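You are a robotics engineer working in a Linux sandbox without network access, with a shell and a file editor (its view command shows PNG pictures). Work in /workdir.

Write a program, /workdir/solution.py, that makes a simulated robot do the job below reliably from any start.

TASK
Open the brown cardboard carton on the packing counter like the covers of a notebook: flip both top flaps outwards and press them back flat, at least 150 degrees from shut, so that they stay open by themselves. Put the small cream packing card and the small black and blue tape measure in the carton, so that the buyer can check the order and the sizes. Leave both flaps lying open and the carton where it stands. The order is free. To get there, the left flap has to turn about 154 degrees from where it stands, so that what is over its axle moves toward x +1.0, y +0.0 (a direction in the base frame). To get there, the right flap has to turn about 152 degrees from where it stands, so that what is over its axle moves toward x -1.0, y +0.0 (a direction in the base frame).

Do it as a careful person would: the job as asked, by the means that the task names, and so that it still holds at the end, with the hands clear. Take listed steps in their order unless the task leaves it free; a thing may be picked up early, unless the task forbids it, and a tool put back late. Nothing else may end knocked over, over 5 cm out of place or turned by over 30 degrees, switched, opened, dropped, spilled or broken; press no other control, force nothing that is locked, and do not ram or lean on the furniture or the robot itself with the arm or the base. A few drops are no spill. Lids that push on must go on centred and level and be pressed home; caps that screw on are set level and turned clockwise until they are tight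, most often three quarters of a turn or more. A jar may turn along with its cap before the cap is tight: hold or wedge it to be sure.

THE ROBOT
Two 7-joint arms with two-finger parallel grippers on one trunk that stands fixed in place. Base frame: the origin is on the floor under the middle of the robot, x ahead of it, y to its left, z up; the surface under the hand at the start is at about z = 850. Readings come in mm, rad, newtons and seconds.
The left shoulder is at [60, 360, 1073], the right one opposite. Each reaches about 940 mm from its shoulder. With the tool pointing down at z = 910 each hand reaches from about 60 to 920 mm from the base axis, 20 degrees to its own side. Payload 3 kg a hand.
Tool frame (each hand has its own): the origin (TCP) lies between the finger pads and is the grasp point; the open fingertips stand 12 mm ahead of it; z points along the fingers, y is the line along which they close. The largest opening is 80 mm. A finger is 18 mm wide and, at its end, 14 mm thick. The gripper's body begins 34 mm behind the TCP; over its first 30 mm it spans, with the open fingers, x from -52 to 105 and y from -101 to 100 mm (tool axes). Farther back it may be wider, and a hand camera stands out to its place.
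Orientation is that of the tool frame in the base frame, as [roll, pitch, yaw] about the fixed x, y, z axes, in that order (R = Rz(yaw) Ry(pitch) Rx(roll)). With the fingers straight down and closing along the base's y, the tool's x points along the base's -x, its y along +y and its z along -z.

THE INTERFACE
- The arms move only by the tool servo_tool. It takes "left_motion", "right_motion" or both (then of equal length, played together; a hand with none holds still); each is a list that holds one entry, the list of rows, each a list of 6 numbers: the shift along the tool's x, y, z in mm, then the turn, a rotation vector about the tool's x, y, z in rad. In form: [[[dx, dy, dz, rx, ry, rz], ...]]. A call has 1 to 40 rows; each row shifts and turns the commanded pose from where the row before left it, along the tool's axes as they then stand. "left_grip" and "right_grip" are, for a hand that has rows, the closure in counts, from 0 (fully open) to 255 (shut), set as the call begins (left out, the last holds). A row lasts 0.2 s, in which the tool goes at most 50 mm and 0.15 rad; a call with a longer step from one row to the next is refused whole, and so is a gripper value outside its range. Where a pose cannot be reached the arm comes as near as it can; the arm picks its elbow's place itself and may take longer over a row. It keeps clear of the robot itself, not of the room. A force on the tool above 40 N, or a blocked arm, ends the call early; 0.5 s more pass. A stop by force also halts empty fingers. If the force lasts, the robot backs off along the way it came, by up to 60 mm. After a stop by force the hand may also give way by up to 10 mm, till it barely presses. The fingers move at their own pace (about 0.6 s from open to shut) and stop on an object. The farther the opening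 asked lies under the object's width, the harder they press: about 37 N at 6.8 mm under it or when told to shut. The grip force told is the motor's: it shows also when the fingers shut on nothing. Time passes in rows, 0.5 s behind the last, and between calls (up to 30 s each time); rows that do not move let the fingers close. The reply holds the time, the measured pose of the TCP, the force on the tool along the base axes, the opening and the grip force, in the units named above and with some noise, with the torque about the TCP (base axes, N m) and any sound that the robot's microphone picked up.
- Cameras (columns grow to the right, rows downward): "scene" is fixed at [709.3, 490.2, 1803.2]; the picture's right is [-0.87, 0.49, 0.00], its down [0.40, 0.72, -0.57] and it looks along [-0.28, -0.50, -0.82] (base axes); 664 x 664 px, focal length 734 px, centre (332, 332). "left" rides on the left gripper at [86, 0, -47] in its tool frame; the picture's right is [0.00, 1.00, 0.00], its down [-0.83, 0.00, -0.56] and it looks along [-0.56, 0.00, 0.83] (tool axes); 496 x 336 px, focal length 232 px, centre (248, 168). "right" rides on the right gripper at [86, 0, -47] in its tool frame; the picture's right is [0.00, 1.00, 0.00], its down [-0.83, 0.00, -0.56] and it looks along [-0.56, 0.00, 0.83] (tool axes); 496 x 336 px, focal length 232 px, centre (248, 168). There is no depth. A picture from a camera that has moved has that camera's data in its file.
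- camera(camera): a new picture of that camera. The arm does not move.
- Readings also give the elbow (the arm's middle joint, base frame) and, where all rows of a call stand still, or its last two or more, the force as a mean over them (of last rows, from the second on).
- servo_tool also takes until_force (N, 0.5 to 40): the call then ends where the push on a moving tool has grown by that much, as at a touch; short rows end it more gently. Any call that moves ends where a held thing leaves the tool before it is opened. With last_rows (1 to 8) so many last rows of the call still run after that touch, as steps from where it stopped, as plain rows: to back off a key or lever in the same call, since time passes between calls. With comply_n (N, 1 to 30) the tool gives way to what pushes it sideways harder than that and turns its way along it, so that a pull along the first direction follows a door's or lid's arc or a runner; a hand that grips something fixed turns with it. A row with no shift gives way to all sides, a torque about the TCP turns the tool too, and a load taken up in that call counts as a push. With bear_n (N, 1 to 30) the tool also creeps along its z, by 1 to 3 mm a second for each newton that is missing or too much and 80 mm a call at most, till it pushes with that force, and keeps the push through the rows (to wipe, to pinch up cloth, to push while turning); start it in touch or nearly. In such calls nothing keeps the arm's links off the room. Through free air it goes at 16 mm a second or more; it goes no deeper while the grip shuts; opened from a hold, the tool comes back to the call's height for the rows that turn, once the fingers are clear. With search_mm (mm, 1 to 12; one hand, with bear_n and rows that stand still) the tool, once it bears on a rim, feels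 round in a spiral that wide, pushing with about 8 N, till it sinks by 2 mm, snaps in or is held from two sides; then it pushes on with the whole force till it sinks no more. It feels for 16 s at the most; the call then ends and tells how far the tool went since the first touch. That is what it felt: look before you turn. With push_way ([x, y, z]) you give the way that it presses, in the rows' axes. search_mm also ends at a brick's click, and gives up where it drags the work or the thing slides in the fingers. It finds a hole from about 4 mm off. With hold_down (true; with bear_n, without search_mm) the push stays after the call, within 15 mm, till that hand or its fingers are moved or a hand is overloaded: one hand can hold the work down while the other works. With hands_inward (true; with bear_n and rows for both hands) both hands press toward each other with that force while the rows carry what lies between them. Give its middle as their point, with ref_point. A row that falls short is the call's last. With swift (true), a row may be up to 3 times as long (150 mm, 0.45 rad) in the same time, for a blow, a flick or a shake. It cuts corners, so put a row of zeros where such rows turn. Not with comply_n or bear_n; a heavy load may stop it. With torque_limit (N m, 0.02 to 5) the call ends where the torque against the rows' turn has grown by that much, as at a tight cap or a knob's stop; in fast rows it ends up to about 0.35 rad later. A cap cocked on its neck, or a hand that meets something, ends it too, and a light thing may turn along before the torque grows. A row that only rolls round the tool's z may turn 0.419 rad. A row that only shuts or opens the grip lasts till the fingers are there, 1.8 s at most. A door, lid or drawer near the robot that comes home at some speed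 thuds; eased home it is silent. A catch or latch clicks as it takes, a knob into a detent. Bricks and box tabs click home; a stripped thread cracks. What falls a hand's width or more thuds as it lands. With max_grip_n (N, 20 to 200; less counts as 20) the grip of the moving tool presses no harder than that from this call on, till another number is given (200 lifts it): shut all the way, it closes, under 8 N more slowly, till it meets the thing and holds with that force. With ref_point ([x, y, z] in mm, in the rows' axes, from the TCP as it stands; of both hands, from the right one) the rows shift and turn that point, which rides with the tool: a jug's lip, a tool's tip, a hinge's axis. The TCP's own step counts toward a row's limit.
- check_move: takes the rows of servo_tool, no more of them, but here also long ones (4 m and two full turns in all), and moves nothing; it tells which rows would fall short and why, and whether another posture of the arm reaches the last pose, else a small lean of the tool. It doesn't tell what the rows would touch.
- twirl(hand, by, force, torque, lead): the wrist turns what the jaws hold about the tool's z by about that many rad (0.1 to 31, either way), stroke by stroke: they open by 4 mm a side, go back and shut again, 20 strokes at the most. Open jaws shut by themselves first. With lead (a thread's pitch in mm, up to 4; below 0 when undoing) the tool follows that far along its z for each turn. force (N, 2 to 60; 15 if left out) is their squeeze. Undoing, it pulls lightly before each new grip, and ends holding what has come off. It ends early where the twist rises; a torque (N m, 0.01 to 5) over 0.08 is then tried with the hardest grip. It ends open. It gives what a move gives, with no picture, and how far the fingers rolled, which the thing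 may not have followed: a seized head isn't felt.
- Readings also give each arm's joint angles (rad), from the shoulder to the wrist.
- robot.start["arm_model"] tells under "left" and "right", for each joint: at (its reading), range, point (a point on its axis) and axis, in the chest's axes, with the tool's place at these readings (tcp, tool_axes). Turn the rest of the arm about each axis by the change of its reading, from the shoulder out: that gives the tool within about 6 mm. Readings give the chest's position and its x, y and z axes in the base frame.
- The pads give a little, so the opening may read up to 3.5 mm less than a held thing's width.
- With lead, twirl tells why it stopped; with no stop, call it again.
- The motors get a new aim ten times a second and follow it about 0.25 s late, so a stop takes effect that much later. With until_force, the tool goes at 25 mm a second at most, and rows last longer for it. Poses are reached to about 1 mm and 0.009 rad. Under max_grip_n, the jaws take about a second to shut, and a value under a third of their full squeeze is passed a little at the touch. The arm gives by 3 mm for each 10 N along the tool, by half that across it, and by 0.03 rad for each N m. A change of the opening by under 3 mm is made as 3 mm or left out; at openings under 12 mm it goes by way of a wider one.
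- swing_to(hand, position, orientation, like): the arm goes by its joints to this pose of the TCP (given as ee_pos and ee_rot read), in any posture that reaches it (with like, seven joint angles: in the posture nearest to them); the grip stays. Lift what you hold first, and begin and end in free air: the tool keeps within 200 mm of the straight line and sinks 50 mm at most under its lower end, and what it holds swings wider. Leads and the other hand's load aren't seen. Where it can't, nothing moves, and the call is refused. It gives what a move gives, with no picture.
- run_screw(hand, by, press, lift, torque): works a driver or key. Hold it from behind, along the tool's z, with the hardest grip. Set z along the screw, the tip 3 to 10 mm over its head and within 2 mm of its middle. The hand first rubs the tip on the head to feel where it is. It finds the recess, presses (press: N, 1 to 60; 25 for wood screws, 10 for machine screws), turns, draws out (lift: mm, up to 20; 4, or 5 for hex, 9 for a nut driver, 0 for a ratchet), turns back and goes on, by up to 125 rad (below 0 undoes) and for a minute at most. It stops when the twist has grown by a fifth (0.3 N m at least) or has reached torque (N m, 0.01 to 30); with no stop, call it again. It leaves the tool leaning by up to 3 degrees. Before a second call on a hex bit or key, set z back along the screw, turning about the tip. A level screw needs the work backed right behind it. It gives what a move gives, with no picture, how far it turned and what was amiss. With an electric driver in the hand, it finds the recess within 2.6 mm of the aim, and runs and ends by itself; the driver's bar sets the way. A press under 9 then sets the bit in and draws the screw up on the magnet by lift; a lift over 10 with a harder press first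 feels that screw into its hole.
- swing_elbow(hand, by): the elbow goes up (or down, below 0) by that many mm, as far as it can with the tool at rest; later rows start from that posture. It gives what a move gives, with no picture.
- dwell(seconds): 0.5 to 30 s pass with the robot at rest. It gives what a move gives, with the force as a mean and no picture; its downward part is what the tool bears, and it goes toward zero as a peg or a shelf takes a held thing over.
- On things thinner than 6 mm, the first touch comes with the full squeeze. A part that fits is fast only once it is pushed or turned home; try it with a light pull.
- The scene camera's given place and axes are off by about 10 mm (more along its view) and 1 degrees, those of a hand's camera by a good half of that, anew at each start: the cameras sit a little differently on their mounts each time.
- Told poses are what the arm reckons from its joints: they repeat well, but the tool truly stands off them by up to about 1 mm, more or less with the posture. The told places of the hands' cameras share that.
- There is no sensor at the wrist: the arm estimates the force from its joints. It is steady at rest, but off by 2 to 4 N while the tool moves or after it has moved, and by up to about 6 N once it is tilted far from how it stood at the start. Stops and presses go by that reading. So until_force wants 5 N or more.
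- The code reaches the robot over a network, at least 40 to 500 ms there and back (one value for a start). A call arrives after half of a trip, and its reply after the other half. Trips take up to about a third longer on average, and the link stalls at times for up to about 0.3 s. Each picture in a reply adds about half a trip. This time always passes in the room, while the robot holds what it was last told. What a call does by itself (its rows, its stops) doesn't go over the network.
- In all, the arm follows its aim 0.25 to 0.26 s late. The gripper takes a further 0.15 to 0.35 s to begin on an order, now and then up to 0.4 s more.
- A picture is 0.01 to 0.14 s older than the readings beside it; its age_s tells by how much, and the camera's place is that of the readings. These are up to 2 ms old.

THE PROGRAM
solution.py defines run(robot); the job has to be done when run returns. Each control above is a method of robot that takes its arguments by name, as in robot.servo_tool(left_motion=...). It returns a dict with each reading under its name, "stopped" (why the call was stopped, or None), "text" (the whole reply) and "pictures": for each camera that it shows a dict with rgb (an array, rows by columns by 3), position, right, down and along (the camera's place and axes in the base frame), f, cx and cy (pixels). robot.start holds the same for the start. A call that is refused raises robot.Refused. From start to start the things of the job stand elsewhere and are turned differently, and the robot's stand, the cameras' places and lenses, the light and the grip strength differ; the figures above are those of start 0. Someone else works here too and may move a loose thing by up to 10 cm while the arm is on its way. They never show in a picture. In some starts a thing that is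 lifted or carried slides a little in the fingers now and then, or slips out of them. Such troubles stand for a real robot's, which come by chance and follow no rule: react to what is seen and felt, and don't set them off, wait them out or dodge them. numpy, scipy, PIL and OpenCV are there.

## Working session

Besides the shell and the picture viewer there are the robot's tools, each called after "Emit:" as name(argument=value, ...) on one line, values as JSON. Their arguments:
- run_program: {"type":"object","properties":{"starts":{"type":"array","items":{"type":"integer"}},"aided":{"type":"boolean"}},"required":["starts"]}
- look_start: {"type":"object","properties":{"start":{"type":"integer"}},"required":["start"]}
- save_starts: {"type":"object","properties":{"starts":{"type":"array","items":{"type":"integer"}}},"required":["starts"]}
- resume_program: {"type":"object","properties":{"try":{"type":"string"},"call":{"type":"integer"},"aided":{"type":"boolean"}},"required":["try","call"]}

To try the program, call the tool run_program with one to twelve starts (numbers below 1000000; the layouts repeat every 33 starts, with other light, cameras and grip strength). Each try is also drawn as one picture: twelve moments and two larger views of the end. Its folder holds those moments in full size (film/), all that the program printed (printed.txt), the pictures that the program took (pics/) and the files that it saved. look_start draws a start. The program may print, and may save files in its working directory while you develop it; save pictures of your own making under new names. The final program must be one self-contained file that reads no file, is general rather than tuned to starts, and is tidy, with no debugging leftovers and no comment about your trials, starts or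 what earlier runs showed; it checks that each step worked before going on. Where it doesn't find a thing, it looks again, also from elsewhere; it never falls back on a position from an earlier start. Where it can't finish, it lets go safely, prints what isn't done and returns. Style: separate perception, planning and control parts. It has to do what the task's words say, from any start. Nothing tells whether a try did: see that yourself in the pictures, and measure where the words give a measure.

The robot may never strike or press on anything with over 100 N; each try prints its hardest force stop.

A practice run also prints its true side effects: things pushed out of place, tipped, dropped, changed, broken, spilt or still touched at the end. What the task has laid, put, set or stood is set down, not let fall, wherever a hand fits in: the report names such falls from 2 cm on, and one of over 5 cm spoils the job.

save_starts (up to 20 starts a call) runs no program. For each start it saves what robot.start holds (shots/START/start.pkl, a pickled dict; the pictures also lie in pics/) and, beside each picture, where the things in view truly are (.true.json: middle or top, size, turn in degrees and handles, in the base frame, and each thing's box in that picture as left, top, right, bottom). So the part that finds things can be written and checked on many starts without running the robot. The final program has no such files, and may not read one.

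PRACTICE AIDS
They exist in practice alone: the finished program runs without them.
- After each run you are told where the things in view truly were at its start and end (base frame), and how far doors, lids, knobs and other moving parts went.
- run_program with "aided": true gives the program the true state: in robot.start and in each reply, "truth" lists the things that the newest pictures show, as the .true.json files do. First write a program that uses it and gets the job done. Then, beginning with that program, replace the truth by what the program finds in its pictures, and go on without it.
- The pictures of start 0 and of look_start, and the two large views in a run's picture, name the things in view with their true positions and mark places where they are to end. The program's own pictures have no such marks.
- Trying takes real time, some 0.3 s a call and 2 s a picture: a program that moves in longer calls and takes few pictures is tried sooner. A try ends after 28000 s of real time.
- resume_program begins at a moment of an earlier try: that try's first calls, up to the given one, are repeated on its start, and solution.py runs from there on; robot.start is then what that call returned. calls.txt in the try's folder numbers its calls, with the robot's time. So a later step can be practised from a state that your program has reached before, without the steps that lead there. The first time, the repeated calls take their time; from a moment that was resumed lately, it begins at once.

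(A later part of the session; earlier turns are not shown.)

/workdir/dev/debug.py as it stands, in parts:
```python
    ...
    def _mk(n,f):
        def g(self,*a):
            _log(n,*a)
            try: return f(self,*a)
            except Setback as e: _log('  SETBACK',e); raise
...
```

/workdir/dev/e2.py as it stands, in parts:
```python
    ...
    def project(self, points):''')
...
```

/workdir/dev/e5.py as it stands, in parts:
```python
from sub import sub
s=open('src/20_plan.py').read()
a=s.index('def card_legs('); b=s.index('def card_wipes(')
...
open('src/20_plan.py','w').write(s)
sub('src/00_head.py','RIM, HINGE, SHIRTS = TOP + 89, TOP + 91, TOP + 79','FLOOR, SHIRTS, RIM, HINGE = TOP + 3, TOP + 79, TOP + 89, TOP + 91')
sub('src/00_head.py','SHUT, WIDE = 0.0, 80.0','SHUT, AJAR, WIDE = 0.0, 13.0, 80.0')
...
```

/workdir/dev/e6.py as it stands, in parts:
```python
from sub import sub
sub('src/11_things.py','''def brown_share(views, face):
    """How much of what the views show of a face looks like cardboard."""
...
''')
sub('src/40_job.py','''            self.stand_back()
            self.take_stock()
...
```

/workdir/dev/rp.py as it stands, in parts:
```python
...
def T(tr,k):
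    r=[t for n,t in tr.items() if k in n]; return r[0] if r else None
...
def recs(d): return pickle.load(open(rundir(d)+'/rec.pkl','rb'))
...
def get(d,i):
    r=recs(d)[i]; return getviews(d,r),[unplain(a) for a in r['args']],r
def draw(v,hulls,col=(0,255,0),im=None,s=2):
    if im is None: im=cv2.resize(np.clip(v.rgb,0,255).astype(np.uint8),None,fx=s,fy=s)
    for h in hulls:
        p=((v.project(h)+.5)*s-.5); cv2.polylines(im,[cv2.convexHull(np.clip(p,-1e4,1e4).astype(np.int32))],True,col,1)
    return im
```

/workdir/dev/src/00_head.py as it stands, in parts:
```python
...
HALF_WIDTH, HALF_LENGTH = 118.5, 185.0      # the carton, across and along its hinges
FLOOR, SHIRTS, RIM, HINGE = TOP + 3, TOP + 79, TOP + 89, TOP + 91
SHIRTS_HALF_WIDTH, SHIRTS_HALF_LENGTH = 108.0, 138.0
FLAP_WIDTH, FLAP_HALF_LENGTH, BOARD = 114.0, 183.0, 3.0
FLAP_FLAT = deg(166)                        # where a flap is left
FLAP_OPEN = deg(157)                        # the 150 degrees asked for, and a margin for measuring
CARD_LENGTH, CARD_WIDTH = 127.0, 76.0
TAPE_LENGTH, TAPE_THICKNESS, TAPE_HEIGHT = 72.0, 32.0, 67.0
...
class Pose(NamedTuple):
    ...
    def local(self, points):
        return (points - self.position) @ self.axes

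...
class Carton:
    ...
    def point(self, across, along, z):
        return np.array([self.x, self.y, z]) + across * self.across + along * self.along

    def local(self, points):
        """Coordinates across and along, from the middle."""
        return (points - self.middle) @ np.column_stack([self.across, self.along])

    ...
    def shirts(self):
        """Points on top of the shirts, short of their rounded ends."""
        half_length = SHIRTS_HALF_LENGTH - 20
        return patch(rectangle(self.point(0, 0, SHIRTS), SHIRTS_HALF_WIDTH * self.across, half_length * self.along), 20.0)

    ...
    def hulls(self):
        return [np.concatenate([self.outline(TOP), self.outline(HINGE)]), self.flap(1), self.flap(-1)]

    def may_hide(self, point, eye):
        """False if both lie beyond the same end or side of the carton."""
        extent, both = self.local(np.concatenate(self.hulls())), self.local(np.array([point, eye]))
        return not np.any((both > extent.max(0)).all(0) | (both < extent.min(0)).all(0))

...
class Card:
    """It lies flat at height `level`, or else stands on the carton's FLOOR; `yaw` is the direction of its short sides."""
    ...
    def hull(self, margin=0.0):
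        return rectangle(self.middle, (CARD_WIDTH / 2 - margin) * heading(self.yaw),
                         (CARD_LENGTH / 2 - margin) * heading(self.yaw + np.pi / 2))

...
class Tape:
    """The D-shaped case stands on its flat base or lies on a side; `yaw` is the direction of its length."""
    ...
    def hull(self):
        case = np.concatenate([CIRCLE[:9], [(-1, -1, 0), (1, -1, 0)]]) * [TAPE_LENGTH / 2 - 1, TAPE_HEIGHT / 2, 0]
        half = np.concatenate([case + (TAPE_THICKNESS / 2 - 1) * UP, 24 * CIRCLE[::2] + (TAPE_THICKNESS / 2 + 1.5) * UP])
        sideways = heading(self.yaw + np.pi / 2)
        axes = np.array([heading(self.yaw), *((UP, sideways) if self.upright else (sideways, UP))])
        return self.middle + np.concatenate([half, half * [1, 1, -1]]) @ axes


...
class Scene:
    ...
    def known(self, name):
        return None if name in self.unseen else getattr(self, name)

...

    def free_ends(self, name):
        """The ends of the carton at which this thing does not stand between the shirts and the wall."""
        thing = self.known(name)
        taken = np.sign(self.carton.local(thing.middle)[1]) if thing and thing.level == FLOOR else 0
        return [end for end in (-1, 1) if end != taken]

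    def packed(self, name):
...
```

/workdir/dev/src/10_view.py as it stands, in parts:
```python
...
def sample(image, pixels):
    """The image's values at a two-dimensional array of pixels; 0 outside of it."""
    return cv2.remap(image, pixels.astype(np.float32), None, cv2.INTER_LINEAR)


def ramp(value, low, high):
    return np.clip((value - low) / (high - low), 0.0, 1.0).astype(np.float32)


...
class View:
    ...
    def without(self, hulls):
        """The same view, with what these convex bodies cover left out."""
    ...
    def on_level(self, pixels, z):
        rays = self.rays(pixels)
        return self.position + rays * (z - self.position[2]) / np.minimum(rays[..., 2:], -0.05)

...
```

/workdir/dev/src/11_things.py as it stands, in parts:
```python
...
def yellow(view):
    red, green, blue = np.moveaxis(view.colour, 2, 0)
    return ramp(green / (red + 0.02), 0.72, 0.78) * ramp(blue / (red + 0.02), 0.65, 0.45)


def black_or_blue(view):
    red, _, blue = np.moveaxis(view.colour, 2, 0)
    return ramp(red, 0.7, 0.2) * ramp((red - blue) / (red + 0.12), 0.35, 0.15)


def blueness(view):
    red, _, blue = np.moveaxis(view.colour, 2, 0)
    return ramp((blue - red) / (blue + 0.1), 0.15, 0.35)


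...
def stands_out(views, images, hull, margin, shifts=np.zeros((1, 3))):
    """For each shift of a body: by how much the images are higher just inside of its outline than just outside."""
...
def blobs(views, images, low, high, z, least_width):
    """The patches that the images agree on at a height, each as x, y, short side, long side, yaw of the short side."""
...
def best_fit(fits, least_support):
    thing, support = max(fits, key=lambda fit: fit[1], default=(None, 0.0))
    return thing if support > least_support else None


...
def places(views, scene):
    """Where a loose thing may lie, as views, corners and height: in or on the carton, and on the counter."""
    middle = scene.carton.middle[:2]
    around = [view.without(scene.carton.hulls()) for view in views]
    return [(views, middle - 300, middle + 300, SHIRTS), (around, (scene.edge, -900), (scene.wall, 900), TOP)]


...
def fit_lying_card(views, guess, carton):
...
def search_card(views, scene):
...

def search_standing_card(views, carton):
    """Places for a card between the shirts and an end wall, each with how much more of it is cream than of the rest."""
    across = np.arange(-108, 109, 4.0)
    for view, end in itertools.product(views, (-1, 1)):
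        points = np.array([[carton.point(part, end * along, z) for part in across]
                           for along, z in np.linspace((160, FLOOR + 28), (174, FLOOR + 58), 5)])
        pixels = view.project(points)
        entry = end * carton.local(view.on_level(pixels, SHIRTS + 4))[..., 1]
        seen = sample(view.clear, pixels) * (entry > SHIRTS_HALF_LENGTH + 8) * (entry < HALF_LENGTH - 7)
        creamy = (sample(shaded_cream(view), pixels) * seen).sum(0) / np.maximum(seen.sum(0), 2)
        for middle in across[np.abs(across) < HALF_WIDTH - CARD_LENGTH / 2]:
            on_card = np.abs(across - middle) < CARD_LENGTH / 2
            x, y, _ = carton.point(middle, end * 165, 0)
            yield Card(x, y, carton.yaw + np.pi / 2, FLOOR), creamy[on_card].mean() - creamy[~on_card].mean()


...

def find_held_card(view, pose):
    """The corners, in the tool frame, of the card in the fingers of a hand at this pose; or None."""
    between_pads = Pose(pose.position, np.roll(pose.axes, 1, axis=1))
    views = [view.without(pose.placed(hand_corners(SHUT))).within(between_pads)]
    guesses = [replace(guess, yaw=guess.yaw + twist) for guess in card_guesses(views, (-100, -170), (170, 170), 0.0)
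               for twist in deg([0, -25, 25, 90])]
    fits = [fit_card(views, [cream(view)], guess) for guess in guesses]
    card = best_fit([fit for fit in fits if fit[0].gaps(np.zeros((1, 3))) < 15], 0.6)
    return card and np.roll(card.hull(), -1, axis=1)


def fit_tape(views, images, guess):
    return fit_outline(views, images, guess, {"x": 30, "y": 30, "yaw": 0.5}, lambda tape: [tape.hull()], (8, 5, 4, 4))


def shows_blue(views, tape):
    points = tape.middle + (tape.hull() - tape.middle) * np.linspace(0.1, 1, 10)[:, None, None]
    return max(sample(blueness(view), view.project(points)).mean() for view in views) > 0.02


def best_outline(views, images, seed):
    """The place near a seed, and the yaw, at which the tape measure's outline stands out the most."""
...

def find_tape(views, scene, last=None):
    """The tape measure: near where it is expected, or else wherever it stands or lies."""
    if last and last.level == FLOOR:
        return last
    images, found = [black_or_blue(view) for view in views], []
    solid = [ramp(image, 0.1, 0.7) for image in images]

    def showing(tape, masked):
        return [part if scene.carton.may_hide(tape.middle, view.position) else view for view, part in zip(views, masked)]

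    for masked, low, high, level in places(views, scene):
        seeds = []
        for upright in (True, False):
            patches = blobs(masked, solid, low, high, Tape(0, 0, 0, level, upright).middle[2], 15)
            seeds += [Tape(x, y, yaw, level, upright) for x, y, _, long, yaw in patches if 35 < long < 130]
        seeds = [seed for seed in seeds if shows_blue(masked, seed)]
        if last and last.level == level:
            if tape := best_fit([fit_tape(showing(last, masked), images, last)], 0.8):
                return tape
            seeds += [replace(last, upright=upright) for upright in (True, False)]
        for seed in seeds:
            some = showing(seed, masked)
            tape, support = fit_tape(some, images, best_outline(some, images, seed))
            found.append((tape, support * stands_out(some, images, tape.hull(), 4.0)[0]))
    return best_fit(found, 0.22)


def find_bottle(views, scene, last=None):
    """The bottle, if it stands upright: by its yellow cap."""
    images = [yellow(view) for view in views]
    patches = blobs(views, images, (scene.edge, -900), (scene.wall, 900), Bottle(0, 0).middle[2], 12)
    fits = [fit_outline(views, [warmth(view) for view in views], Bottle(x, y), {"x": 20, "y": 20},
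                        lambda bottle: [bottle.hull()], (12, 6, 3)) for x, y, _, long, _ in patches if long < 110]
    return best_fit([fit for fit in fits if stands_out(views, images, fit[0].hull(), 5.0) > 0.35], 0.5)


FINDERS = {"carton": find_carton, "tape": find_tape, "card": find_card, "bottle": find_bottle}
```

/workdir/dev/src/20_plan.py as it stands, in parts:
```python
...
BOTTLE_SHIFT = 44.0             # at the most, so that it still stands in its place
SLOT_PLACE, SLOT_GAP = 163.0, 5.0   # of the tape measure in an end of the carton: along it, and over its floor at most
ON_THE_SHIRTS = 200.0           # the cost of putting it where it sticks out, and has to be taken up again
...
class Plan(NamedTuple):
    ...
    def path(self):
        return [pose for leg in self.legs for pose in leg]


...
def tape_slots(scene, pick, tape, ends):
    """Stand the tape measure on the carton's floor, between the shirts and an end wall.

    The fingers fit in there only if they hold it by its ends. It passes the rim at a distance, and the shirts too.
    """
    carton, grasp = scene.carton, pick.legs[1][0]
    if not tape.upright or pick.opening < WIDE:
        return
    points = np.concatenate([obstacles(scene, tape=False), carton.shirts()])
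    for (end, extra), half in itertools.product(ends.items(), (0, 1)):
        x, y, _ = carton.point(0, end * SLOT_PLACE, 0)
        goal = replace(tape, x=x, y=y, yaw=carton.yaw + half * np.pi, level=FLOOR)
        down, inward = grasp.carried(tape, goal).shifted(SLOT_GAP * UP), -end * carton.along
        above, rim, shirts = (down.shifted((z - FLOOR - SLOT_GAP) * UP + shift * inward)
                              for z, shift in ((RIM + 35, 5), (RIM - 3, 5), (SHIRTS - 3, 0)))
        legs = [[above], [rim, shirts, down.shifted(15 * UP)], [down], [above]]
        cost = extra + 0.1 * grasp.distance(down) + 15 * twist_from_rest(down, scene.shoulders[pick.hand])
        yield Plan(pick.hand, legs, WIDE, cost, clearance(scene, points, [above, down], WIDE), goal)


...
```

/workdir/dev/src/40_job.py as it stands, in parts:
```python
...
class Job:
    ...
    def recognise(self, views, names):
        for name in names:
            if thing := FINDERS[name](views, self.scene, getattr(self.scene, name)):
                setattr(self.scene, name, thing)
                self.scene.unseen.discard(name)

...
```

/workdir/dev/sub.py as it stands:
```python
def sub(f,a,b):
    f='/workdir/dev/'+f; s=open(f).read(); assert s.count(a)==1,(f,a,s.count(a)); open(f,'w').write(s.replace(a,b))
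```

Emit:
run_program(starts=[0,1,12,25], aided=true)

```text
start 0: the program ran to its end; ended at 224 s after 120 calls; force stops 0; side effects: none; picture: runs/048_start0/film.png
truly, at the start (base frame, mm): left flap middle [582.0, 100.0, 952.0], turned to 10.8 degrees (shut 0.0, open 170.0); right flap middle [458.0, 100.0, 954.0], turned to 12.9 degrees (shut 0.0, open 170.0); packing card middle [410.0, -320.0, 850.0], turned -90.0 degrees; unsealed red-marked Brivenn t-shirt carton middle [520.0, 100.0, 895.0], turned -180.0 degrees; tape measure middle [413.0, 384.0, 883.0], turned -16.0 degrees; rubber stamp middle [580.0, -230.0, 889.0], turned -90.0 degrees; lid middle [800.0, 200.0, 1060.0], turned -90.0 degrees; bagged t-shirt middle [518.0, 98.0, 917.0]; ink pad middle [760.0, -220.0, 858.0], turned -90.0 degrees
truly, at the end (base frame, mm): left flap middle [694.0, 101.0, 951.0], turned to 170.0 degrees (shut 0.0, open 170.0); right flap middle [345.0, 100.0, 956.0], turned to 165.1 degrees (shut 0.0, open 170.0); packing card middle [487.0, -64.0, 888.0], turned 0.0 degrees; unsealed red-marked Brivenn t-shirt carton middle [519.0, 101.0, 895.0], turned -180.0 degrees; tape measure middle [520.0, 262.0, 887.0], turned 0.0 degrees; rubber stamp middle [580.0, -230.0, 889.0], turned -90.0 degrees
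truly, parts that move: left flap turns from 0 (shut) to 170 (open) degrees: 10.8 at the start, 10.2 to 170 on the way, 170 at the end; right flap turns from 0 (shut) to 170 (open) degrees: 12.9 at the start, -0 to 165.1 on the way, 165.1 at the end; cash box key turns from 0 (shut) to 90 (open) degrees: 0 at the start, 0 to 0 on the way, 0 at the end; cash box lid turns from 0 (shut) to 105 (open) degrees: -0 at the start, -0 to -0 on the way, -0 at the end; top packing counter drawer slides from 0 (shut) to 488 (open) mm: 0 at the start, 0 to 0 on the way, 0 at the end
Done.

start 1: the program crashed; ended at 129 s after 66 calls; force stops 0; side effects: none; picture: runs/048_start1/film.png
truly, at the start (base frame, mm): left flap middle [599.0, 110.0, 952.0], turned to 10.8 degrees (shut 0.0, open 170.0); right flap middle [475.0, 102.0, 954.0], turned to 12.9 degrees (shut 0.0, open 170.0); packing card middle [410.0, -320.0, 850.0], turned -90.0 degrees; unsealed red-marked Brivenn t-shirt carton middle [537.0, 106.0, 895.0], turned -176.0 degrees; tape measure middle [332.0, 260.0, 883.0], turned 47.0 degrees; bagged t-shirt middle [535.0, 104.0, 917.0]; bagged t-shirt middle [536.0, 107.0, 892.0]; lid middle [800.0, 200.0, 1060.0], turned -90.0 degrees; rubber stamp middle [580.0, -230.0, 889.0], turned -90.0 degrees; water bottle middle [800.0, 200.0, 956.0], turned -90.0 degrees
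truly, at the end (base frame, mm): left flap middle [711.0, 115.0, 952.0], turned to 168.4 degrees (shut 0.0, open 170.0); right flap middle [362.0, 98.0, 955.0], turned to 165.3 degrees (shut 0.0, open 170.0); packing card middle [410.0, -320.0, 850.0], turned -90.0 degrees; unsealed red-marked Brivenn t-shirt carton middle [536.0, 107.0, 895.0], turned -177.0 degrees; tape measure middle [594.0, 195.0, 961.0], turned 94.0 degrees; rubber stamp middle [580.0, -230.0, 889.0], turned -90.0 degrees
truly, parts that move: left flap turns from 0 (shut) to 170 (open) degrees: 10.8 at the start, 10.8 to 168.4 on the way, 168.4 at the end; right flap turns from 0 (shut) to 170 (open) degrees: 12.9 at the start, -0 to 165.3 on the way, 165.3 at the end; cash box key turns from 0 (shut) to 90 (open) degrees: 0 at the start, 0 to 0 on the way, 0 at the end; cash box lid turns from 0 (shut) to 105 (open) degrees: -0 at the start, -0 to -0 on the way, -0 at the end; iron heat dial turns from 0 (shut) to 270 (open) degrees: 0 at the start, 0 to 0 on the way, 0 at the end; top packing counter drawer slides from 0 (shut) to 488 (open) mm: 0 at the start, 0 to 0 on the way, 0 at the end
Traceback (most recent call last):
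  File "solution.py", line 1973, in run
    try: _run(_Robot(robot))
         ~~~~^^^^^^^^^^^^^^^
  File "solution.py", line 1878, in run
    job.do()
    ~~~~~~^^
  File "solution.py", line 1559, in do
    action()
    ~~~~~~^^
TypeError: _mk.<locals>.g() got an unexpected keyword argument 'to_stow'

start 12: the program crashed; ended at 202 s after 92 calls; force stops 0; side effects: none; picture: runs/048_start12/film.png
truly, at the start (base frame, mm): left flap middle [684.0, -97.0, 952.0], turned to 10.8 degrees (shut 0.0, open 170.0); right flap middle [642.0, 20.0, 954.0], turned to 12.9 degrees (shut 0.0, open 170.0); packing card middle [560.0, -470.0, 850.0], turned -90.0 degrees; unsealed red-marked Brivenn t-shirt carton middle [663.0, -39.0, 895.0], turned 110.0 degrees; tape measure middle [706.0, 213.0, 883.0], turned 3.0 degrees; bagged t-shirt middle [660.0, -38.0, 917.0]
truly, at the end (base frame, mm): left flap middle [724.0, -202.0, 954.0], turned to 167.3 degrees (shut 0.0, open 170.0); right flap middle [602.0, 125.0, 956.0], turned to 164.5 degrees (shut 0.0, open 170.0); packing card middle [560.0, -470.0, 850.0], turned -90.0 degrees; unsealed red-marked Brivenn t-shirt carton middle [663.0, -38.0, 895.0], turned 110.0 degrees; tape measure middle [603.0, -120.0, 961.0], turned 20.0 degrees
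truly, parts that move: left flap turns from 0 (shut) to 170 (open) degrees: 10.8 at the start, 10.8 to 167.3 on the way, 167.3 at the end; right flap turns from 0 (shut) to 170 (open) degrees: 12.9 at the start, 1.1 to 164.5 on the way, 164.5 at the end; top packing counter drawer slides from 0 (shut) to 488 (open) mm: 0 at the start, 0 to 0 on the way, 0 at the end; cash box key turns from 0 (shut) to 90 (open) degrees: 0 at the start, 0 to 0 on the way, 0 at the end; cash box lid turns from 0 (shut) to 105 (open) degrees: -0 at the start, -0 to -0 on the way, -0 at the end; iron heat dial turns from 0 (shut) to 270 (open) degrees: 0 at the start, 0 to 0 on the way, 0 at the end
put the tape measure in: the tape is not where it was
Traceback (most recent call last):
  File "solution.py", line 1973, in run
    try: _run(_Robot(robot))
         ~~~~^^^^^^^^^^^^^^^
  File "solution.py", line 1878, in run
    job.do()
    ~~~~~~^^
  File "solution.py", line 1559, in do
    action()
    ~~~~~~^^
TypeError: _mk.<locals>.g() got an unexpected keyword argument 'to_stow'

start 25: the program ran to its end; ended at 468 s after 326 calls; force stops 0; side effects: none; picture: runs/048_start25/film.png
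truly, at the start (base frame, mm): left flap middle [723.0, 22.0, 952.0], turned to 10.8 degrees (shut 0.0, open 170.0); right flap middle [689.0, -98.0, 954.0], turned to 12.9 degrees (shut 0.0, open 170.0); packing card middle [610.0, -420.0, 850.0], turned -90.0 degrees; unsealed red-marked Brivenn t-shirt carton middle [706.0, -38.0, 895.0], turned -106.0 degrees; tape measure middle [812.0, 323.0, 883.0], turned 135.0 degrees; bagged t-shirt middle [707.0, -40.0, 917.0]; bagged t-shirt middle [705.0, -38.0, 892.0]; bagged t-shirt middle [703.0, -37.0, 867.0]; rubber stamp middle [780.0, -330.0, 889.0], turned -90.0 degrees
truly, at the end (base frame, mm): left flap middle [756.0, 131.0, 955.0], turned to 165.4 degrees (shut 0.0, open 170.0); right flap middle [657.0, -204.0, 954.0], turned to 167.0 degrees (shut 0.0, open 170.0); packing card middle [840.0, -108.0, 890.0], turned -107.0 degrees; unsealed red-marked Brivenn t-shirt carton middle [706.0, -37.0, 895.0], turned -106.0 degrees; tape measure middle [552.0, 9.0, 887.0], turned -109.0 degrees
truly, parts that move: left flap turns from 0 (shut) to 170 (open) degrees: 10.8 at the start, 2.3 to 165.4 on the way, 165.4 at the end; right flap turns from 0 (shut) to 170 (open) degrees: 12.9 at the start, 12.9 to 167 on the way, 167 at the end; top packing counter drawer slides from 0 (shut) to 488 (open) mm: 0 at the start, 0 to 0 on the way, 0 at the end; cash box key turns from 0 (shut) to 90 (open) degrees: 0 at the start, 0 to 0 on the way, 0 at the end; iron heat dial turns from 0 (shut) to 270 (open) degrees: 0 at the start, 0 to 0 on the way, 0 at the end; cash box lid turns from 0 (shut) to 105 (open) degrees: -0 at the start, -0 to -0 on the way, -0 at the end
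put the card in: the card is not in sight
put the card in: the card is not in sight
put the card in: the card is not in sight
put the card in: the card is not in sight
put the card in: the card is not in sight
put the card in: the card is not in sight
put the card in: the card is not in sight
Not done: put the card in
```

```bash
cd /workdir; sed -i 's/def g(self,\*a):/def g(self,*a,**k):/; s/try: return f(self,\*a)$/try: return f(self,*a,**k)/' dev/debug.py; for s in 0 25; do sed -n '/^put_tape/,/^take_stock/p' runs/048_start$s/log.txt | cut -c1-200 | sed 's/ q \[.*ez [0-9.]*//' | cut -c1-120| head -22; done;  sed -n '/held/,/^put_card/p' runs/048_start25/log.txt | cut -c1-200 | sed 's/ q \[.*ez [0-9.]*//' | cut -c1-150 | head -32; sed -n '/^put_tape/,/SETBACK/p' runs/048_start12/log.txt | cut -c1-200 | sed 's/ q \[.*ez [0-9.]*//' | cut -c1-120| head -12
```

```text
put_tape
    plan left [409.9 370.3 965.4] z [0.06, 0.2, -0.98] cost 135 room 31 open 80 4.1s
      #47 106.4 l 14 [409.2 368.6 965.4] F [-0.2, -0.3, 0.5] w 79.9 
    [14] find_tape 1 [414.  385.5 883.5] 164 True err [ 1.   1.5  0.5 -0.5] 0.1s
    plan left [409.5 370.5 965.4] z [0.06, 0.2, -0.98] cost 136 room 31 open 80 4.0s
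      #50 109.9 l 1 [409.4 370.9 966. ] F [-1.2, -0.1, 0.9] w 79.9 
      #51 113.6 l 6 [413.3 385.9 891.8] F [-0.1, 1.0, 1.6] w 79.9 
    [15] find_tape 1 [413.6 384.9 883.5] 164 True err [ 0.6  0.9  0.5 -0.2] 0.7s
      #53 117.5 l 3 [413.3 385.9 891.9] F [0.1, 0.8, 1.3] w 71.0 
      #54 119.4 l 6 [410.3 370.1 965.5] F [0.4, 0.5, -2.0] w 71.0 
    plan left [ 520.   259.1 1016. ] z [0.0, 0.21, -0.98] cost 51 room 10 open 80 0.4s
      #56 123.2 l 14 [ 520.2  258.7 1015.9] F [1.5, 0.8, -0.7] w 71.0 
      #57 128.3 l 22 [520.6 264.9 915.1] F [-1.3, 0.2, -1.8] w 71.0 
      #58 131.4 l 11 [519.9 263.8 896.3] F [-0.7, 1.2, -1.9] w 71.0 stopped in row 11 (left hand): the force on the tool
      #59 133.1 l 3 [520.  263.8 896.3] F [-0.7, 1.1, 0.5] w 79.9 
      #60 135.4 l 8 [ 519.9  258.5 1016.4] F [0.3, 0.4, 0.2] w 79.9 
    [16] find_tape 1 [520.  264.1 886.5] 180 True err [-0.   2.1 -0.5 -0.1] 0.0s
      #63 139.5 l 14 [ 435.7  397.5 1294.7] F [0.3, 1.2, -0.2] w 79.9 
      #64 141.4 l 3 [ 436.   397.6 1294.6] F [0.6, 0.5, -0.1] w 0.0 
take_stock
put_tape
    plan left [800.6 311.5 965.4] z [0.14, 0.15, -0.98] cost 216 room 13 open 80 5.6s
      #47 106.0 l 14 [800.4 310.8 963.7] F [1.0, 1.3, 0.3] w 79.8 
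    [14] find_tape 1 [813.7 322.5 883.5] 138 True err [ 1.7 -0.5  0.5  2.8] 0.1s
    plan left [803.3 311.  965.4] z [0.14, 0.15, -0.98] cost 216 room 13 open 80 5.2s
      #50 110.1 l 1 [803.5 311.  966. ] F [0.1, 0.8, -0.5] w 79.8 
      #51 113.8 l 6 [813.8 322.6 892.1] F [1.6, -1.0, 1.4] w 79.8 
    [15] find_tape 1 [812.6 322.1 883.5] 135 True err [ 0.6 -0.9  0.5  0.3] 1.1s
      #53 118.0 l 3 [813.8 322.5 892.3] F [1.6, -0.8, 1.3] w 70.9 
      #54 119.9 l 6 [803.3 311.3 965.5] F [2.3, 0.2, -3.3] w 70.9 
    plan left [ 554.9    7.6 1016. ] z [-0.2, 0.06, -0.98] cost 126 room 10 open 80 0.7s
      #56 125.2 l 22 [ 554.5    7.4 1013.8] F [0.4, 0.0, -1.4] w 70.9 
      #57 130.3 l 22 [550.3   8.3 915.4] F [0.3, -0.2, 1.0] w 70.9 
      #58 133.2 l 11 [550.6   9.1 896.2] F [-1.7, -1.6, 5.4] w 70.9 
      #59 135.3 l 3 [550.5   9.3 896.3] F [0.5, -1.0, 2.0] w 80.0 
      #60 137.6 l 8 [ 555.5    8.  1014.2] F [-0.9, 0.0, -1.2] w 80.0 
    [16] find_tape 1 [550.2   9.  886.5] 253 True err [-1.8  0.  -0.5  2.4] 0.0s
      #63 141.6 l 14 [ 533.7  260.5 1300.7] F [0.9, -0.8, 0.1] w 80.0 
      #64 143.7 l 3 [ 533.9  260.4 1300.7] F [0.7, -0.6, -0.1] w 0.0 
take_stock
    [35] held seen None true ([708.0, -31.0, 1042.0], 1018.0)
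    plan right [ 839.9 -132.4 1041.7] z [0.19, 0.37, -0.91] cost 215 room 6 open 13 1.0s
      #130 227.1 r 14 [ 839.8 -132.8 1041.7] F [1.0, 1.3, 3.1] w 0.2 
      #131 232.4 r 8 [ 839.7 -131.8  932.6] F [-0.8, 1.0, 4.0] w 0.2 
    card before [849.0, -109.0, 900.0] 85 [859.0, 942.0]
      #132 234.1 r 3 [ 839.9 -131.8  932.5] F [0.5, 0.8, 4.0] w 12.9 
    card after [846.0, -110.0, 892.0] 81 [854.0, 929.0]
      #133 236.7 r 7 [ 839.9 -133.  1031. ] F [-1.2, 2.8, 3.3] w 13.1 
    card out [840.0, -108.0, 890.0] 72 [854.0, 926.0]
    [36] find_card 1 None 0.3s
      #136 239.6 l 6 [ 533.8  260.1 1300.6] F [1.9, -0.3, 2.3] w 0.0 
      #138 245.7 r 26 [ 533.7 -335.6 1301. ] F [0.5, 1.5, 3.0] w 13.1 
      #139 247.2 r 3 [ 533.9 -335.5 1300.8] F [0.5, 1.5, 2.9] w 0.0 
take_stock
    [37] find_carton 2 [706.3 -37.6  73.4 166.9 168.2] err [ 0.3 -0.6 -0.6] true 165.4 167.0 0.3s
    [38] find_tape 2 [550.2   9.  886.5] 253 True err [-1.8  0.  -0.5  2.4] 0.0s
    [39] find_card 2 None 0.5s
    [40] find_bottle 2 [1003.8   96.8] true ([1000.0, 100.0, 956.0], 0) 0.1s
      #142 251.6 r 8 [ 569.7  -47.8 1250.1] F [-0.2, 1.6, 2.7] w 0.0 
    [41] find_card 9 None 1.0s
      #156 269.9 r 8 [ 568.9 -174.2 1250.5] F [0.3, 2.4, 3.5] w 0.0 
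    [42] find_card 9 None 0.9s
      #170 286.1 r 8 [ 681.5 -112.1 1235.9] F [-1.5, 2.3, 2.0] w 0.0 
    [43] find_card 9 None 0.8s
put_card
put_tape
    plan left [705.2 214.8 967. ] z [-0.0, 0.0, -1.0] cost 470 room 25 open 80 7.8s
      #32  79.3 l 14 [705.5 213.9 966.6] F [1.7, 1.1, -0.2] w 79.9 
    [9] find_tape 1 [705.8 216.  883.5] -2 True err [-0.2  3.   0.5 -5.1] 0.2s
    plan left [705.8 216.  967. ] z [0.0, 0.0, -1.0] cost 474 room 23 open 80 3.2s
      #35  82.2 l 1 [706.1 216.4 967.1] F [1.2, 1.4, 0.9] w 79.9 
      #36  85.9 l 6 [706.3 215.5 892.8] F [-0.3, 0.7, 1.1] w 79.9 
    [10] find_tape 1 None 1.6s
  SETBACK the tape is not where it was
put_tape
    plan left [706.2 215.  967. ] z [-0.0, 0.0, -1.0] cost 460 room 26 open 80 6.6s
      #45 107.0 l 14 [707.5 216.  966.8] F [0.8, 0.0, 1.1] w 79.9 
```

View /workdir/runs/048_start25/film.png

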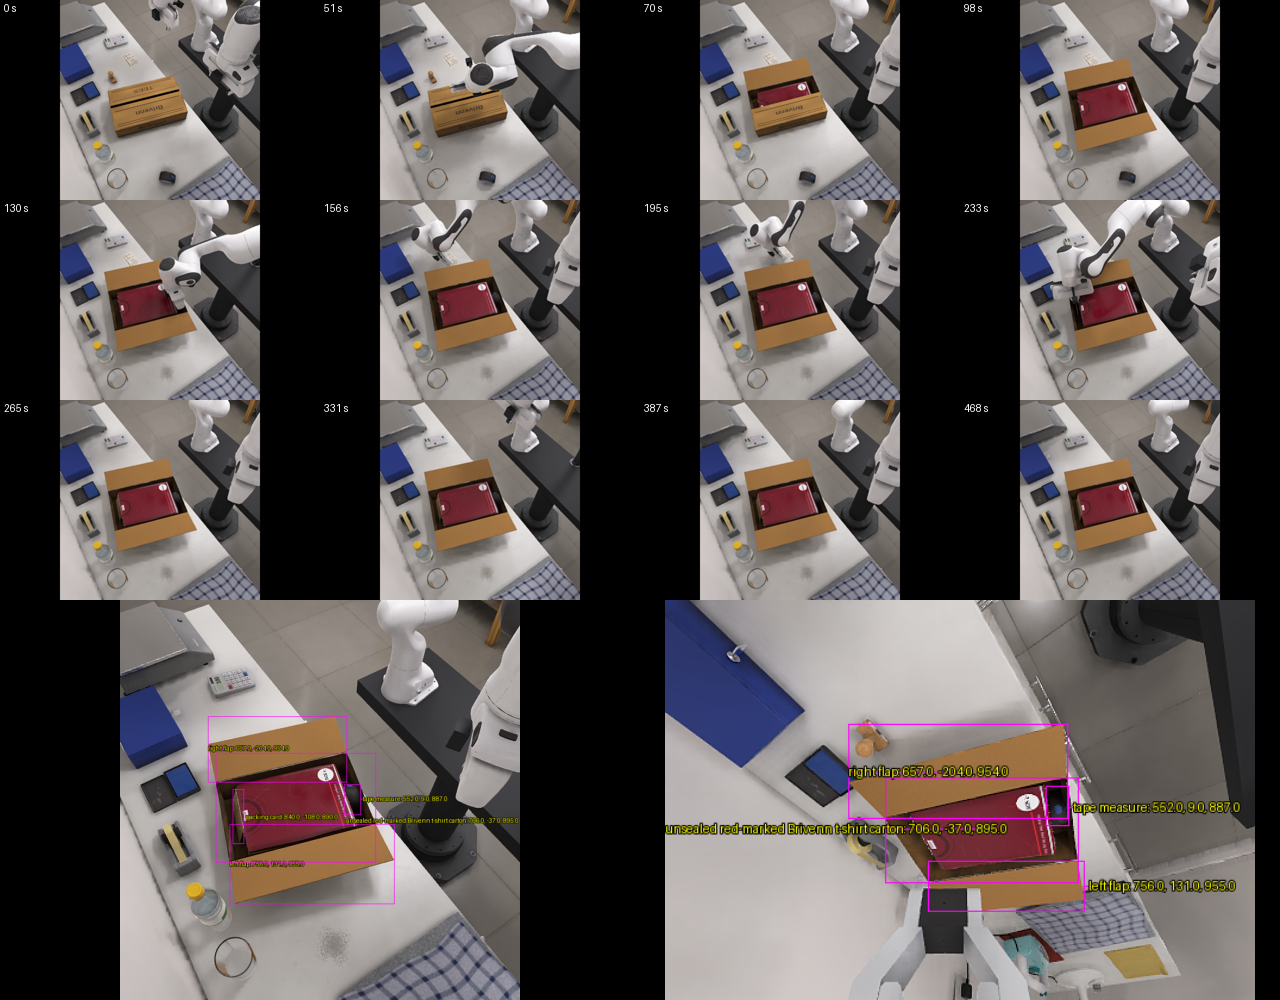

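```bash
cd /workdir/dev; cat > t38.py <<'E'
exec(open('/workdir/dev/rp.py').read())
ims=[]
for d,i,k in (('048_start0',16,0),('048_start25',16,0),('048_start25',36,0),('048_start25',38,0),('048_start25',38,1),('048_start12',10,0)):
    vs,a,r=get(d,i); v=vs[k]; ims.append(np.clip(255*(np.clip(v.rgb,0,255)/255)**0.7,0,255).astype(np.uint8))
from PIL import Image
Image.fromarray(np.concatenate([np.concatenate(ims[i:i+3],1) for i in (0,3)])).save('a.png')
E
python3 t38.py
```

```text
(no output)
```

View /workdir/dev/a.png

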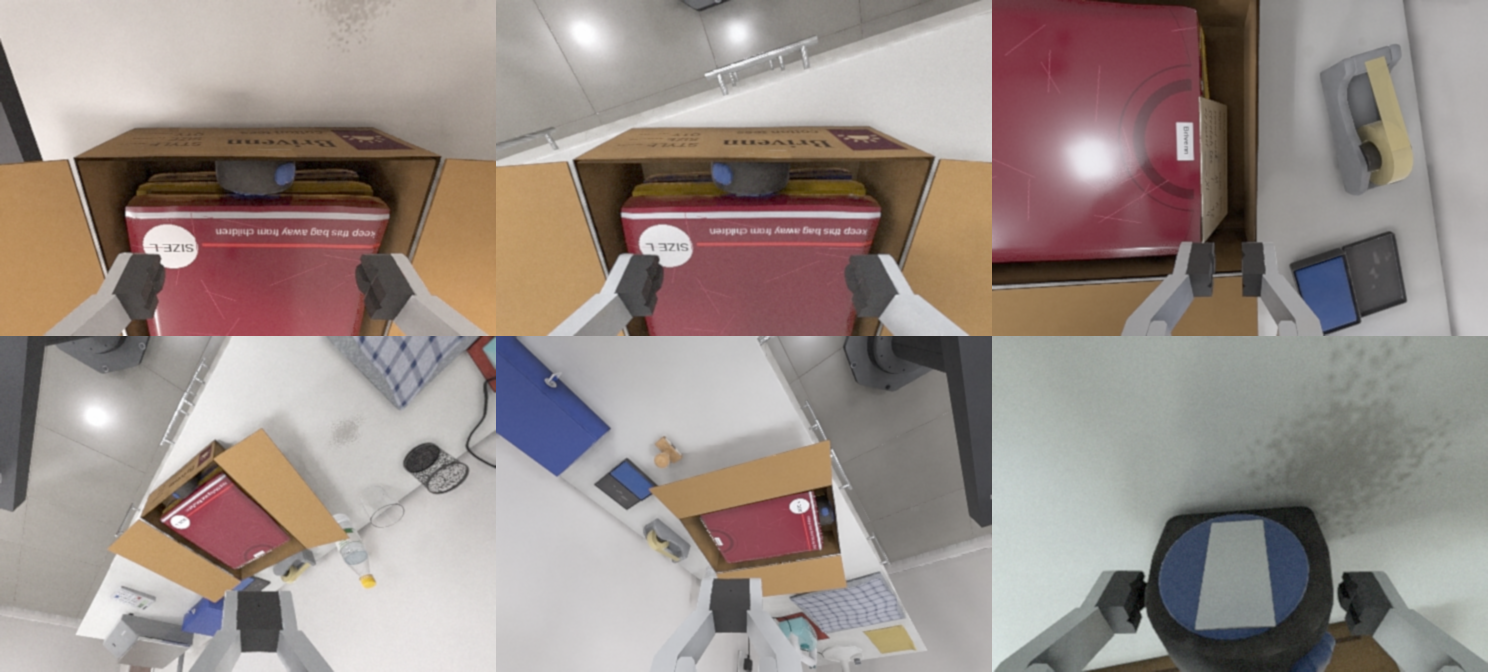

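```bash
cd /workdir/dev; cat > e1.py <<'E'
from sub import sub
p='src/11_things.py'
s=open(p).read()
a=s.index('def search_standing_card'); b=s.index('def find_held_card')
s=s[:a]+'''def search_ends(views, carton, colour, length, low, high):
    """Places between the shirts and an end wall, each with how much more of a colour it shows than the rest there.

    The thing's face is `length` long, and reaches from `low` to `high`, which are given along the carton and up.
    """
    across = np.arange(-108, 109, 4.0)
    for view, end in itertools.product(views, (-1, 1)):
        points = np.array([[carton.point(part, end * along, FLOOR + up) for part in across]
                           for along, up in np.linspace(low, high, 5)])
        pixels = view.project(points)
        entry = end * carton.local(view.on_level(pixels, SHIRTS + 4))[..., 1]
        seen = sample(view.clear, pixels) * (entry > SHIRTS_HALF_LENGTH + 5) * (entry < HALF_LENGTH - 7)
        shown = (sample(colour(view), pixels) * seen).sum(0) / np.maximum(seen.sum(0), 2)
        for middle in across[np.abs(across) < HALF_WIDTH - length / 2]:
            within = np.abs(across - middle) < length / 2
            yield carton.point(middle, end * END_PLACE, 0)[:2], shown[within].mean() - shown[~within].mean()


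def standing_cards(views, carton):
    """In an end of the carton, the card leans on the wall or on the shirts."""
    for face in (((160, 28), (174, 58)), ((152, 28), (144, 58))):
        for place, score in search_ends(views, carton, shaded_cream, CARD_LENGTH, *face):
            yield Card(*place, carton.yaw + np.pi / 2, FLOOR), score


def find_card(views, scene, last=None):
    """The card: near where it is expected, or else wherever it is, even if glare hides it in most of the views."""
    standing = best_fit(standing_cards(views, scene.carton), 0.65)
    expected = last and (standing if last.level == FLOOR else best_fit([fit_lying_card(views, last, scene.carton)], 0.6))
    return (expected
            or best_fit(search_card(views, scene), 0.5)
            or best_fit([fit for view in views for fit in search_card([view], scene)], 0.65)
            or standing)


'''+s[b:]
a=s.index('def find_tape'); b=s.index('def find_bottle')
s=s[:a]+'''def standing_tapes(views, carton):
    """In an end of the carton, the round top of the tape measure shows."""
    for place, score in search_ends(views, carton, grey_or_blue, TAPE_LENGTH - 10, (152, 60), (172, 60)):
        yield Tape(*place, carton.yaw, FLOOR, True), score


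def search_tape(views, scene, last):
    """The tape measure on the counter or on the shirts: near where it is expected, or else wherever it is."""
    images, found = [black_or_blue(view) for view in views], []
    solid = [ramp(image, 0.1, 0.7) for image in images]

    def showing(tape, masked):
        hidden = [scene.carton.may_hide(tape.middle, view.position) for view in views]
        return [part if hide else view for view, part, hide in zip(views, masked, hidden)]

    for masked, low, high, level in places(views, scene):
        seeds = []
        for upright in (True, False):
            patches = blobs(masked, solid, low, high, Tape(0, 0, 0, level, upright).middle[2], 15)
            seeds += [Tape(x, y, yaw, level, upright) for x, y, _, long, yaw in patches if 35 < long < 130]
        seeds = [seed for seed in seeds if shows_blue(masked, seed)]
        if last and last.level == level:
            if tape := best_fit([fit_tape(showing(last, masked), images, last)], 0.8):
                return tape
            seeds += [replace(last, upright=upright) for upright in (True, False)]
        for seed in seeds:
            some = showing(seed, masked)
            tape, support = fit_tape(some, images, best_outline(some, images, seed))
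            found.append((tape, support * stands_out(some, images, tape.hull(), 4.0)[0]))
    return best_fit(found, 0.22)


def find_tape(views, scene, last=None):
    standing = best_fit(standing_tapes(views, scene.carton), 0.65)
    return last and last.level == FLOOR and standing or search_tape(views, scene, last) or standing


'''+s[b:]
open(p,'w').write(s)
sub(p,'''def blueness(view):''','''def grey_or_blue(view):
    """High on the tape measure in the carton's shade, where all else is brown, red or yellow."""
    red, _, blue = np.moveaxis(view.colour, 2, 0)
    return ramp(red, 0.6, 0.4) * ramp(blue / (red + 0.01), 0.65, 0.8)


def blueness(view):''')
p='src/00_head.py'
sub(p,'''SHIRTS_HALF_WIDTH, SHIRTS_HALF_LENGTH = 108.0, 138.0
''','''SHIRTS_HALF_WIDTH, SHIRTS_HALF_LENGTH = 108.0, 138.0
END_PLACE = 163.0                           # along the carton: amid the free end between the shirts and the wall
''')
sub(p,'''    def free_ends(self, name):
        """The ends of the carton at which this thing does not stand between the shirts and the wall."""
        thing = self.known(name)
        taken = np.sign(self.carton.local(thing.middle)[1]) if thing and thing.level == FLOOR else 0
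        return [end for end in (-1, 1) if end != taken]
''','''    def stowed(self, name):
        """Whether a thing has been seen standing in an end of the carton, where it stays."""
        return getattr(self.known(name), "level", None) == FLOOR

    def free_ends(self, name):
        """The ends of the carton that this thing leaves free."""
        taken = np.sign(self.carton.local(self.known(name).middle)[1]) if self.stowed(name) else 0
        return [end for end in (-1, 1) if end != taken]
''')
p='src/20_plan.py'
sub(p,"SLOT_PLACE, SLOT_GAP = 163.0, 5.0   # of the tape measure in an end of the carton: along it, and over its floor at most","SLOT_GAP = 5.0                  # under the tape measure in an end of the carton, from where it is felt down")
sub(p,"end * SLOT_PLACE","end * END_PLACE")
p='src/40_job.py'
sub(p,'''            if thing := FINDERS[name](views, self.scene, getattr(self.scene, name)):
''','''            if not self.scene.stowed(name) and (thing := FINDERS[name](views, self.scene, getattr(self.scene, name))):
''')
E
python3 e1.py; cat > t39.py <<'E'
# end-gap scores on recorded views
exec(open('/workdir/dev/rp.py').read())
ds=[os.path.basename(d) for p in sys.argv[1:] for d in sorted(glob.glob(f'../runs/{p}*')) if os.path.exists(d+'/rec.pkl')]
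out={k:[] for k in ('tape+','tape-','card+','card-')}
for d in ds:
    R=recs(d); seen=set()
    for i,r in enumerate(R):
        if r['fn'] not in ('find_card','find_tape') or not r['truth']: continue
        key=tuple(v[0] for v in r['views'])
        if key in seen: continue
        seen.add(key)
        try: vs,a,_=get(d,i)
        except Exception: continue
        c=a[0].carton
        for name,f,tn in (('tape',standing_tapes,'tape measure'),('card',standing_cards,'packing card')):
            t=T(r['truth'],tn); l=c.local(np.array(t['centre'])); inn=abs(l[0])<115 and 135<abs(l[1])<185 and t['centre'][2]<905
            fits=list(f(vs,c)); 
            pos=[s for x,s in fits if inn and c.local(x.middle)[1]*l[1]>0]; neg=[s for x,s in fits if not(inn and c.local(x.middle)[1]*l[1]>0)]
            tag=(d[:3]+'_'+d.split('start')[1],i,len(vs))
            if pos and (len(vs)>1 or r['fn']=='find_'+name): out[name+'+'].append((round(float(max(pos)),2),)+tag)
            out[name+'-'].append((round(float(max(neg)),2),)+tag+(round(np.degrees(min(c.plus_angle,c.minus_angle))),))
for k,v in out.items():
    if k[-1]=='-': print(k,len(v),sorted(v,reverse=True)[:8])
    else: print(k,'close',sorted(x for x in v if x[3]==1)[:30],'\n   far',sorted(x[0] for x in v if x[3]>1)[:60])
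E
(python3 t39.py 044 046 > /tmp/o0 2>&1 & python3 t39.py 045 047 048 > /tmp/o1 2>&1; wait); cat /tmp/o0 /tmp/o1; cat > t40.py <<'E'
exec(open('/workdir/dev/rp.py').read())
ims=[]
for d,i in (('048_start12',10),('048_start0',15),('048_start25',15)):
    vs,a,r=get(d,i); sc,last=a; v=vs[0]; im=black_or_blue(v)
    m=v.without(sc.carton.hulls()); 
    print(sc.carton.may_hide(last.middle,v.position),[ (round(f[1],2),f[0].middle-last.middle) for f in (fit_tape([v],[im],last),fit_tape([m],[im],last))])
    ims.append(draw(m,[last.hull()],im=np.repeat((255*(0.25+0.75*im)*(0.5+0.5*m.clear))[...,None],3,2).astype(np.uint8),s=1))
from PIL import Image
Image.fromarray(np.concatenate(ims,1)).save('a.png')
E
python3 t40.py
```

```text
tape+ close [] 
   far []
tape- 121 [(0.93, '046_13', 62, 9, 166), (0.89, '046_13', 48, 9, 166), (0.66, '046_13', 56, 9, 165), (0.64, '046_13', 59, 2, 166), (0.64, '046_13', 53, 2, 165), (0.64, '046_13', 45, 2, 166), (0.64, '046_13', 37, 2, 166), (0.64, '046_13', 24, 2, 165)]
card+ close [(0.74, '046_22', 37, 1), (0.9, '046_27', 36, 1), (0.93, '046_24', 36, 1), (0.95, '046_7', 36, 1)] 
   far [0.3, 0.34, 0.45, 0.47]
card- 121 [(0.47, '046_13', 48, 9, 166), (0.41, '046_13', 62, 9, 166), (0.14, '046_13', 24, 2, 165), (0.13, '046_13', 37, 2, 166), (0.12, '046_13', 59, 2, 166), (0.11, '046_7', 2, 12, 10), (0.11, '046_13', 56, 9, 165), (0.11, '046_13', 53, 2, 165)]
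tape+ close [(0.88, '048_25', 16, 1), (0.97, '048_0', 16, 1)] 
   far [0.9, 0.91, 0.92, 0.92, 0.92, 0.93, 0.93, 0.93, 0.93, 0.94, 0.94, 0.96, 0.96, 0.96, 0.96, 0.97, 0.97, 0.97, 0.97, 0.97, 0.97, 0.97, 0.97]
tape- 210 [(0.96, '045_26', 21, 9, 165), (0.92, '047_19', 17, 2, 166), (0.89, '045_28', 10, 2, 2), (0.86, '047_19', 31, 2, 166), (0.86, '045_28', 26, 2, 165), (0.86, '045_28', 14, 2, 166), (0.65, '047_13', 38, 2, 164), (0.64, '047_13', 24, 2, 164)]
card+ close [(0.69, '048_25', 36, 1), (0.8, '047_13', 36, 1), (0.84, '047_19', 29, 1), (0.98, '047_10', 52, 1), (1.0, '048_0', 30, 1)] 
   far [0.0, 0.0, 0.0, 0.0, 0.0, 0.0, 0.0, 0.0, 0.0, 0.0, 0.0, 0.0, 0.0, 0.0, 0.0, 0.0, 0.0, 0.0, 0.0, 0.0, 0.36, 0.43, 0.44, 0.48, 0.51, 0.54, 0.87, 0.93]
card- 210 [(0.55, '045_26', 21, 9, 165), (0.4, '045_28', 14, 2, 166), (0.38, '048_25', 50, 9, 167), (0.38, '048_25', 48, 9, 167), (0.38, '048_25', 43, 9, 167), (0.38, '045_28', 26, 2, 165), (0.37, '048_25', 64, 9, 167), (0.37, '048_25', 57, 9, 167)]
False [(np.float64(0.5), array([ 0.9, -2.6,  0. ])), (np.float64(0.5), array([ 0.9, -2.6,  0. ]))]
False [(np.float64(0.77), array([-0.3, -0.6,  0. ])), (np.float64(0.77), array([-0.3, -0.6,  0. ]))]
False [(np.float64(0.7), array([-1.1, -0.4,  0. ])), (np.float64(0.7), array([-1.1, -0.4,  0. ]))]
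```

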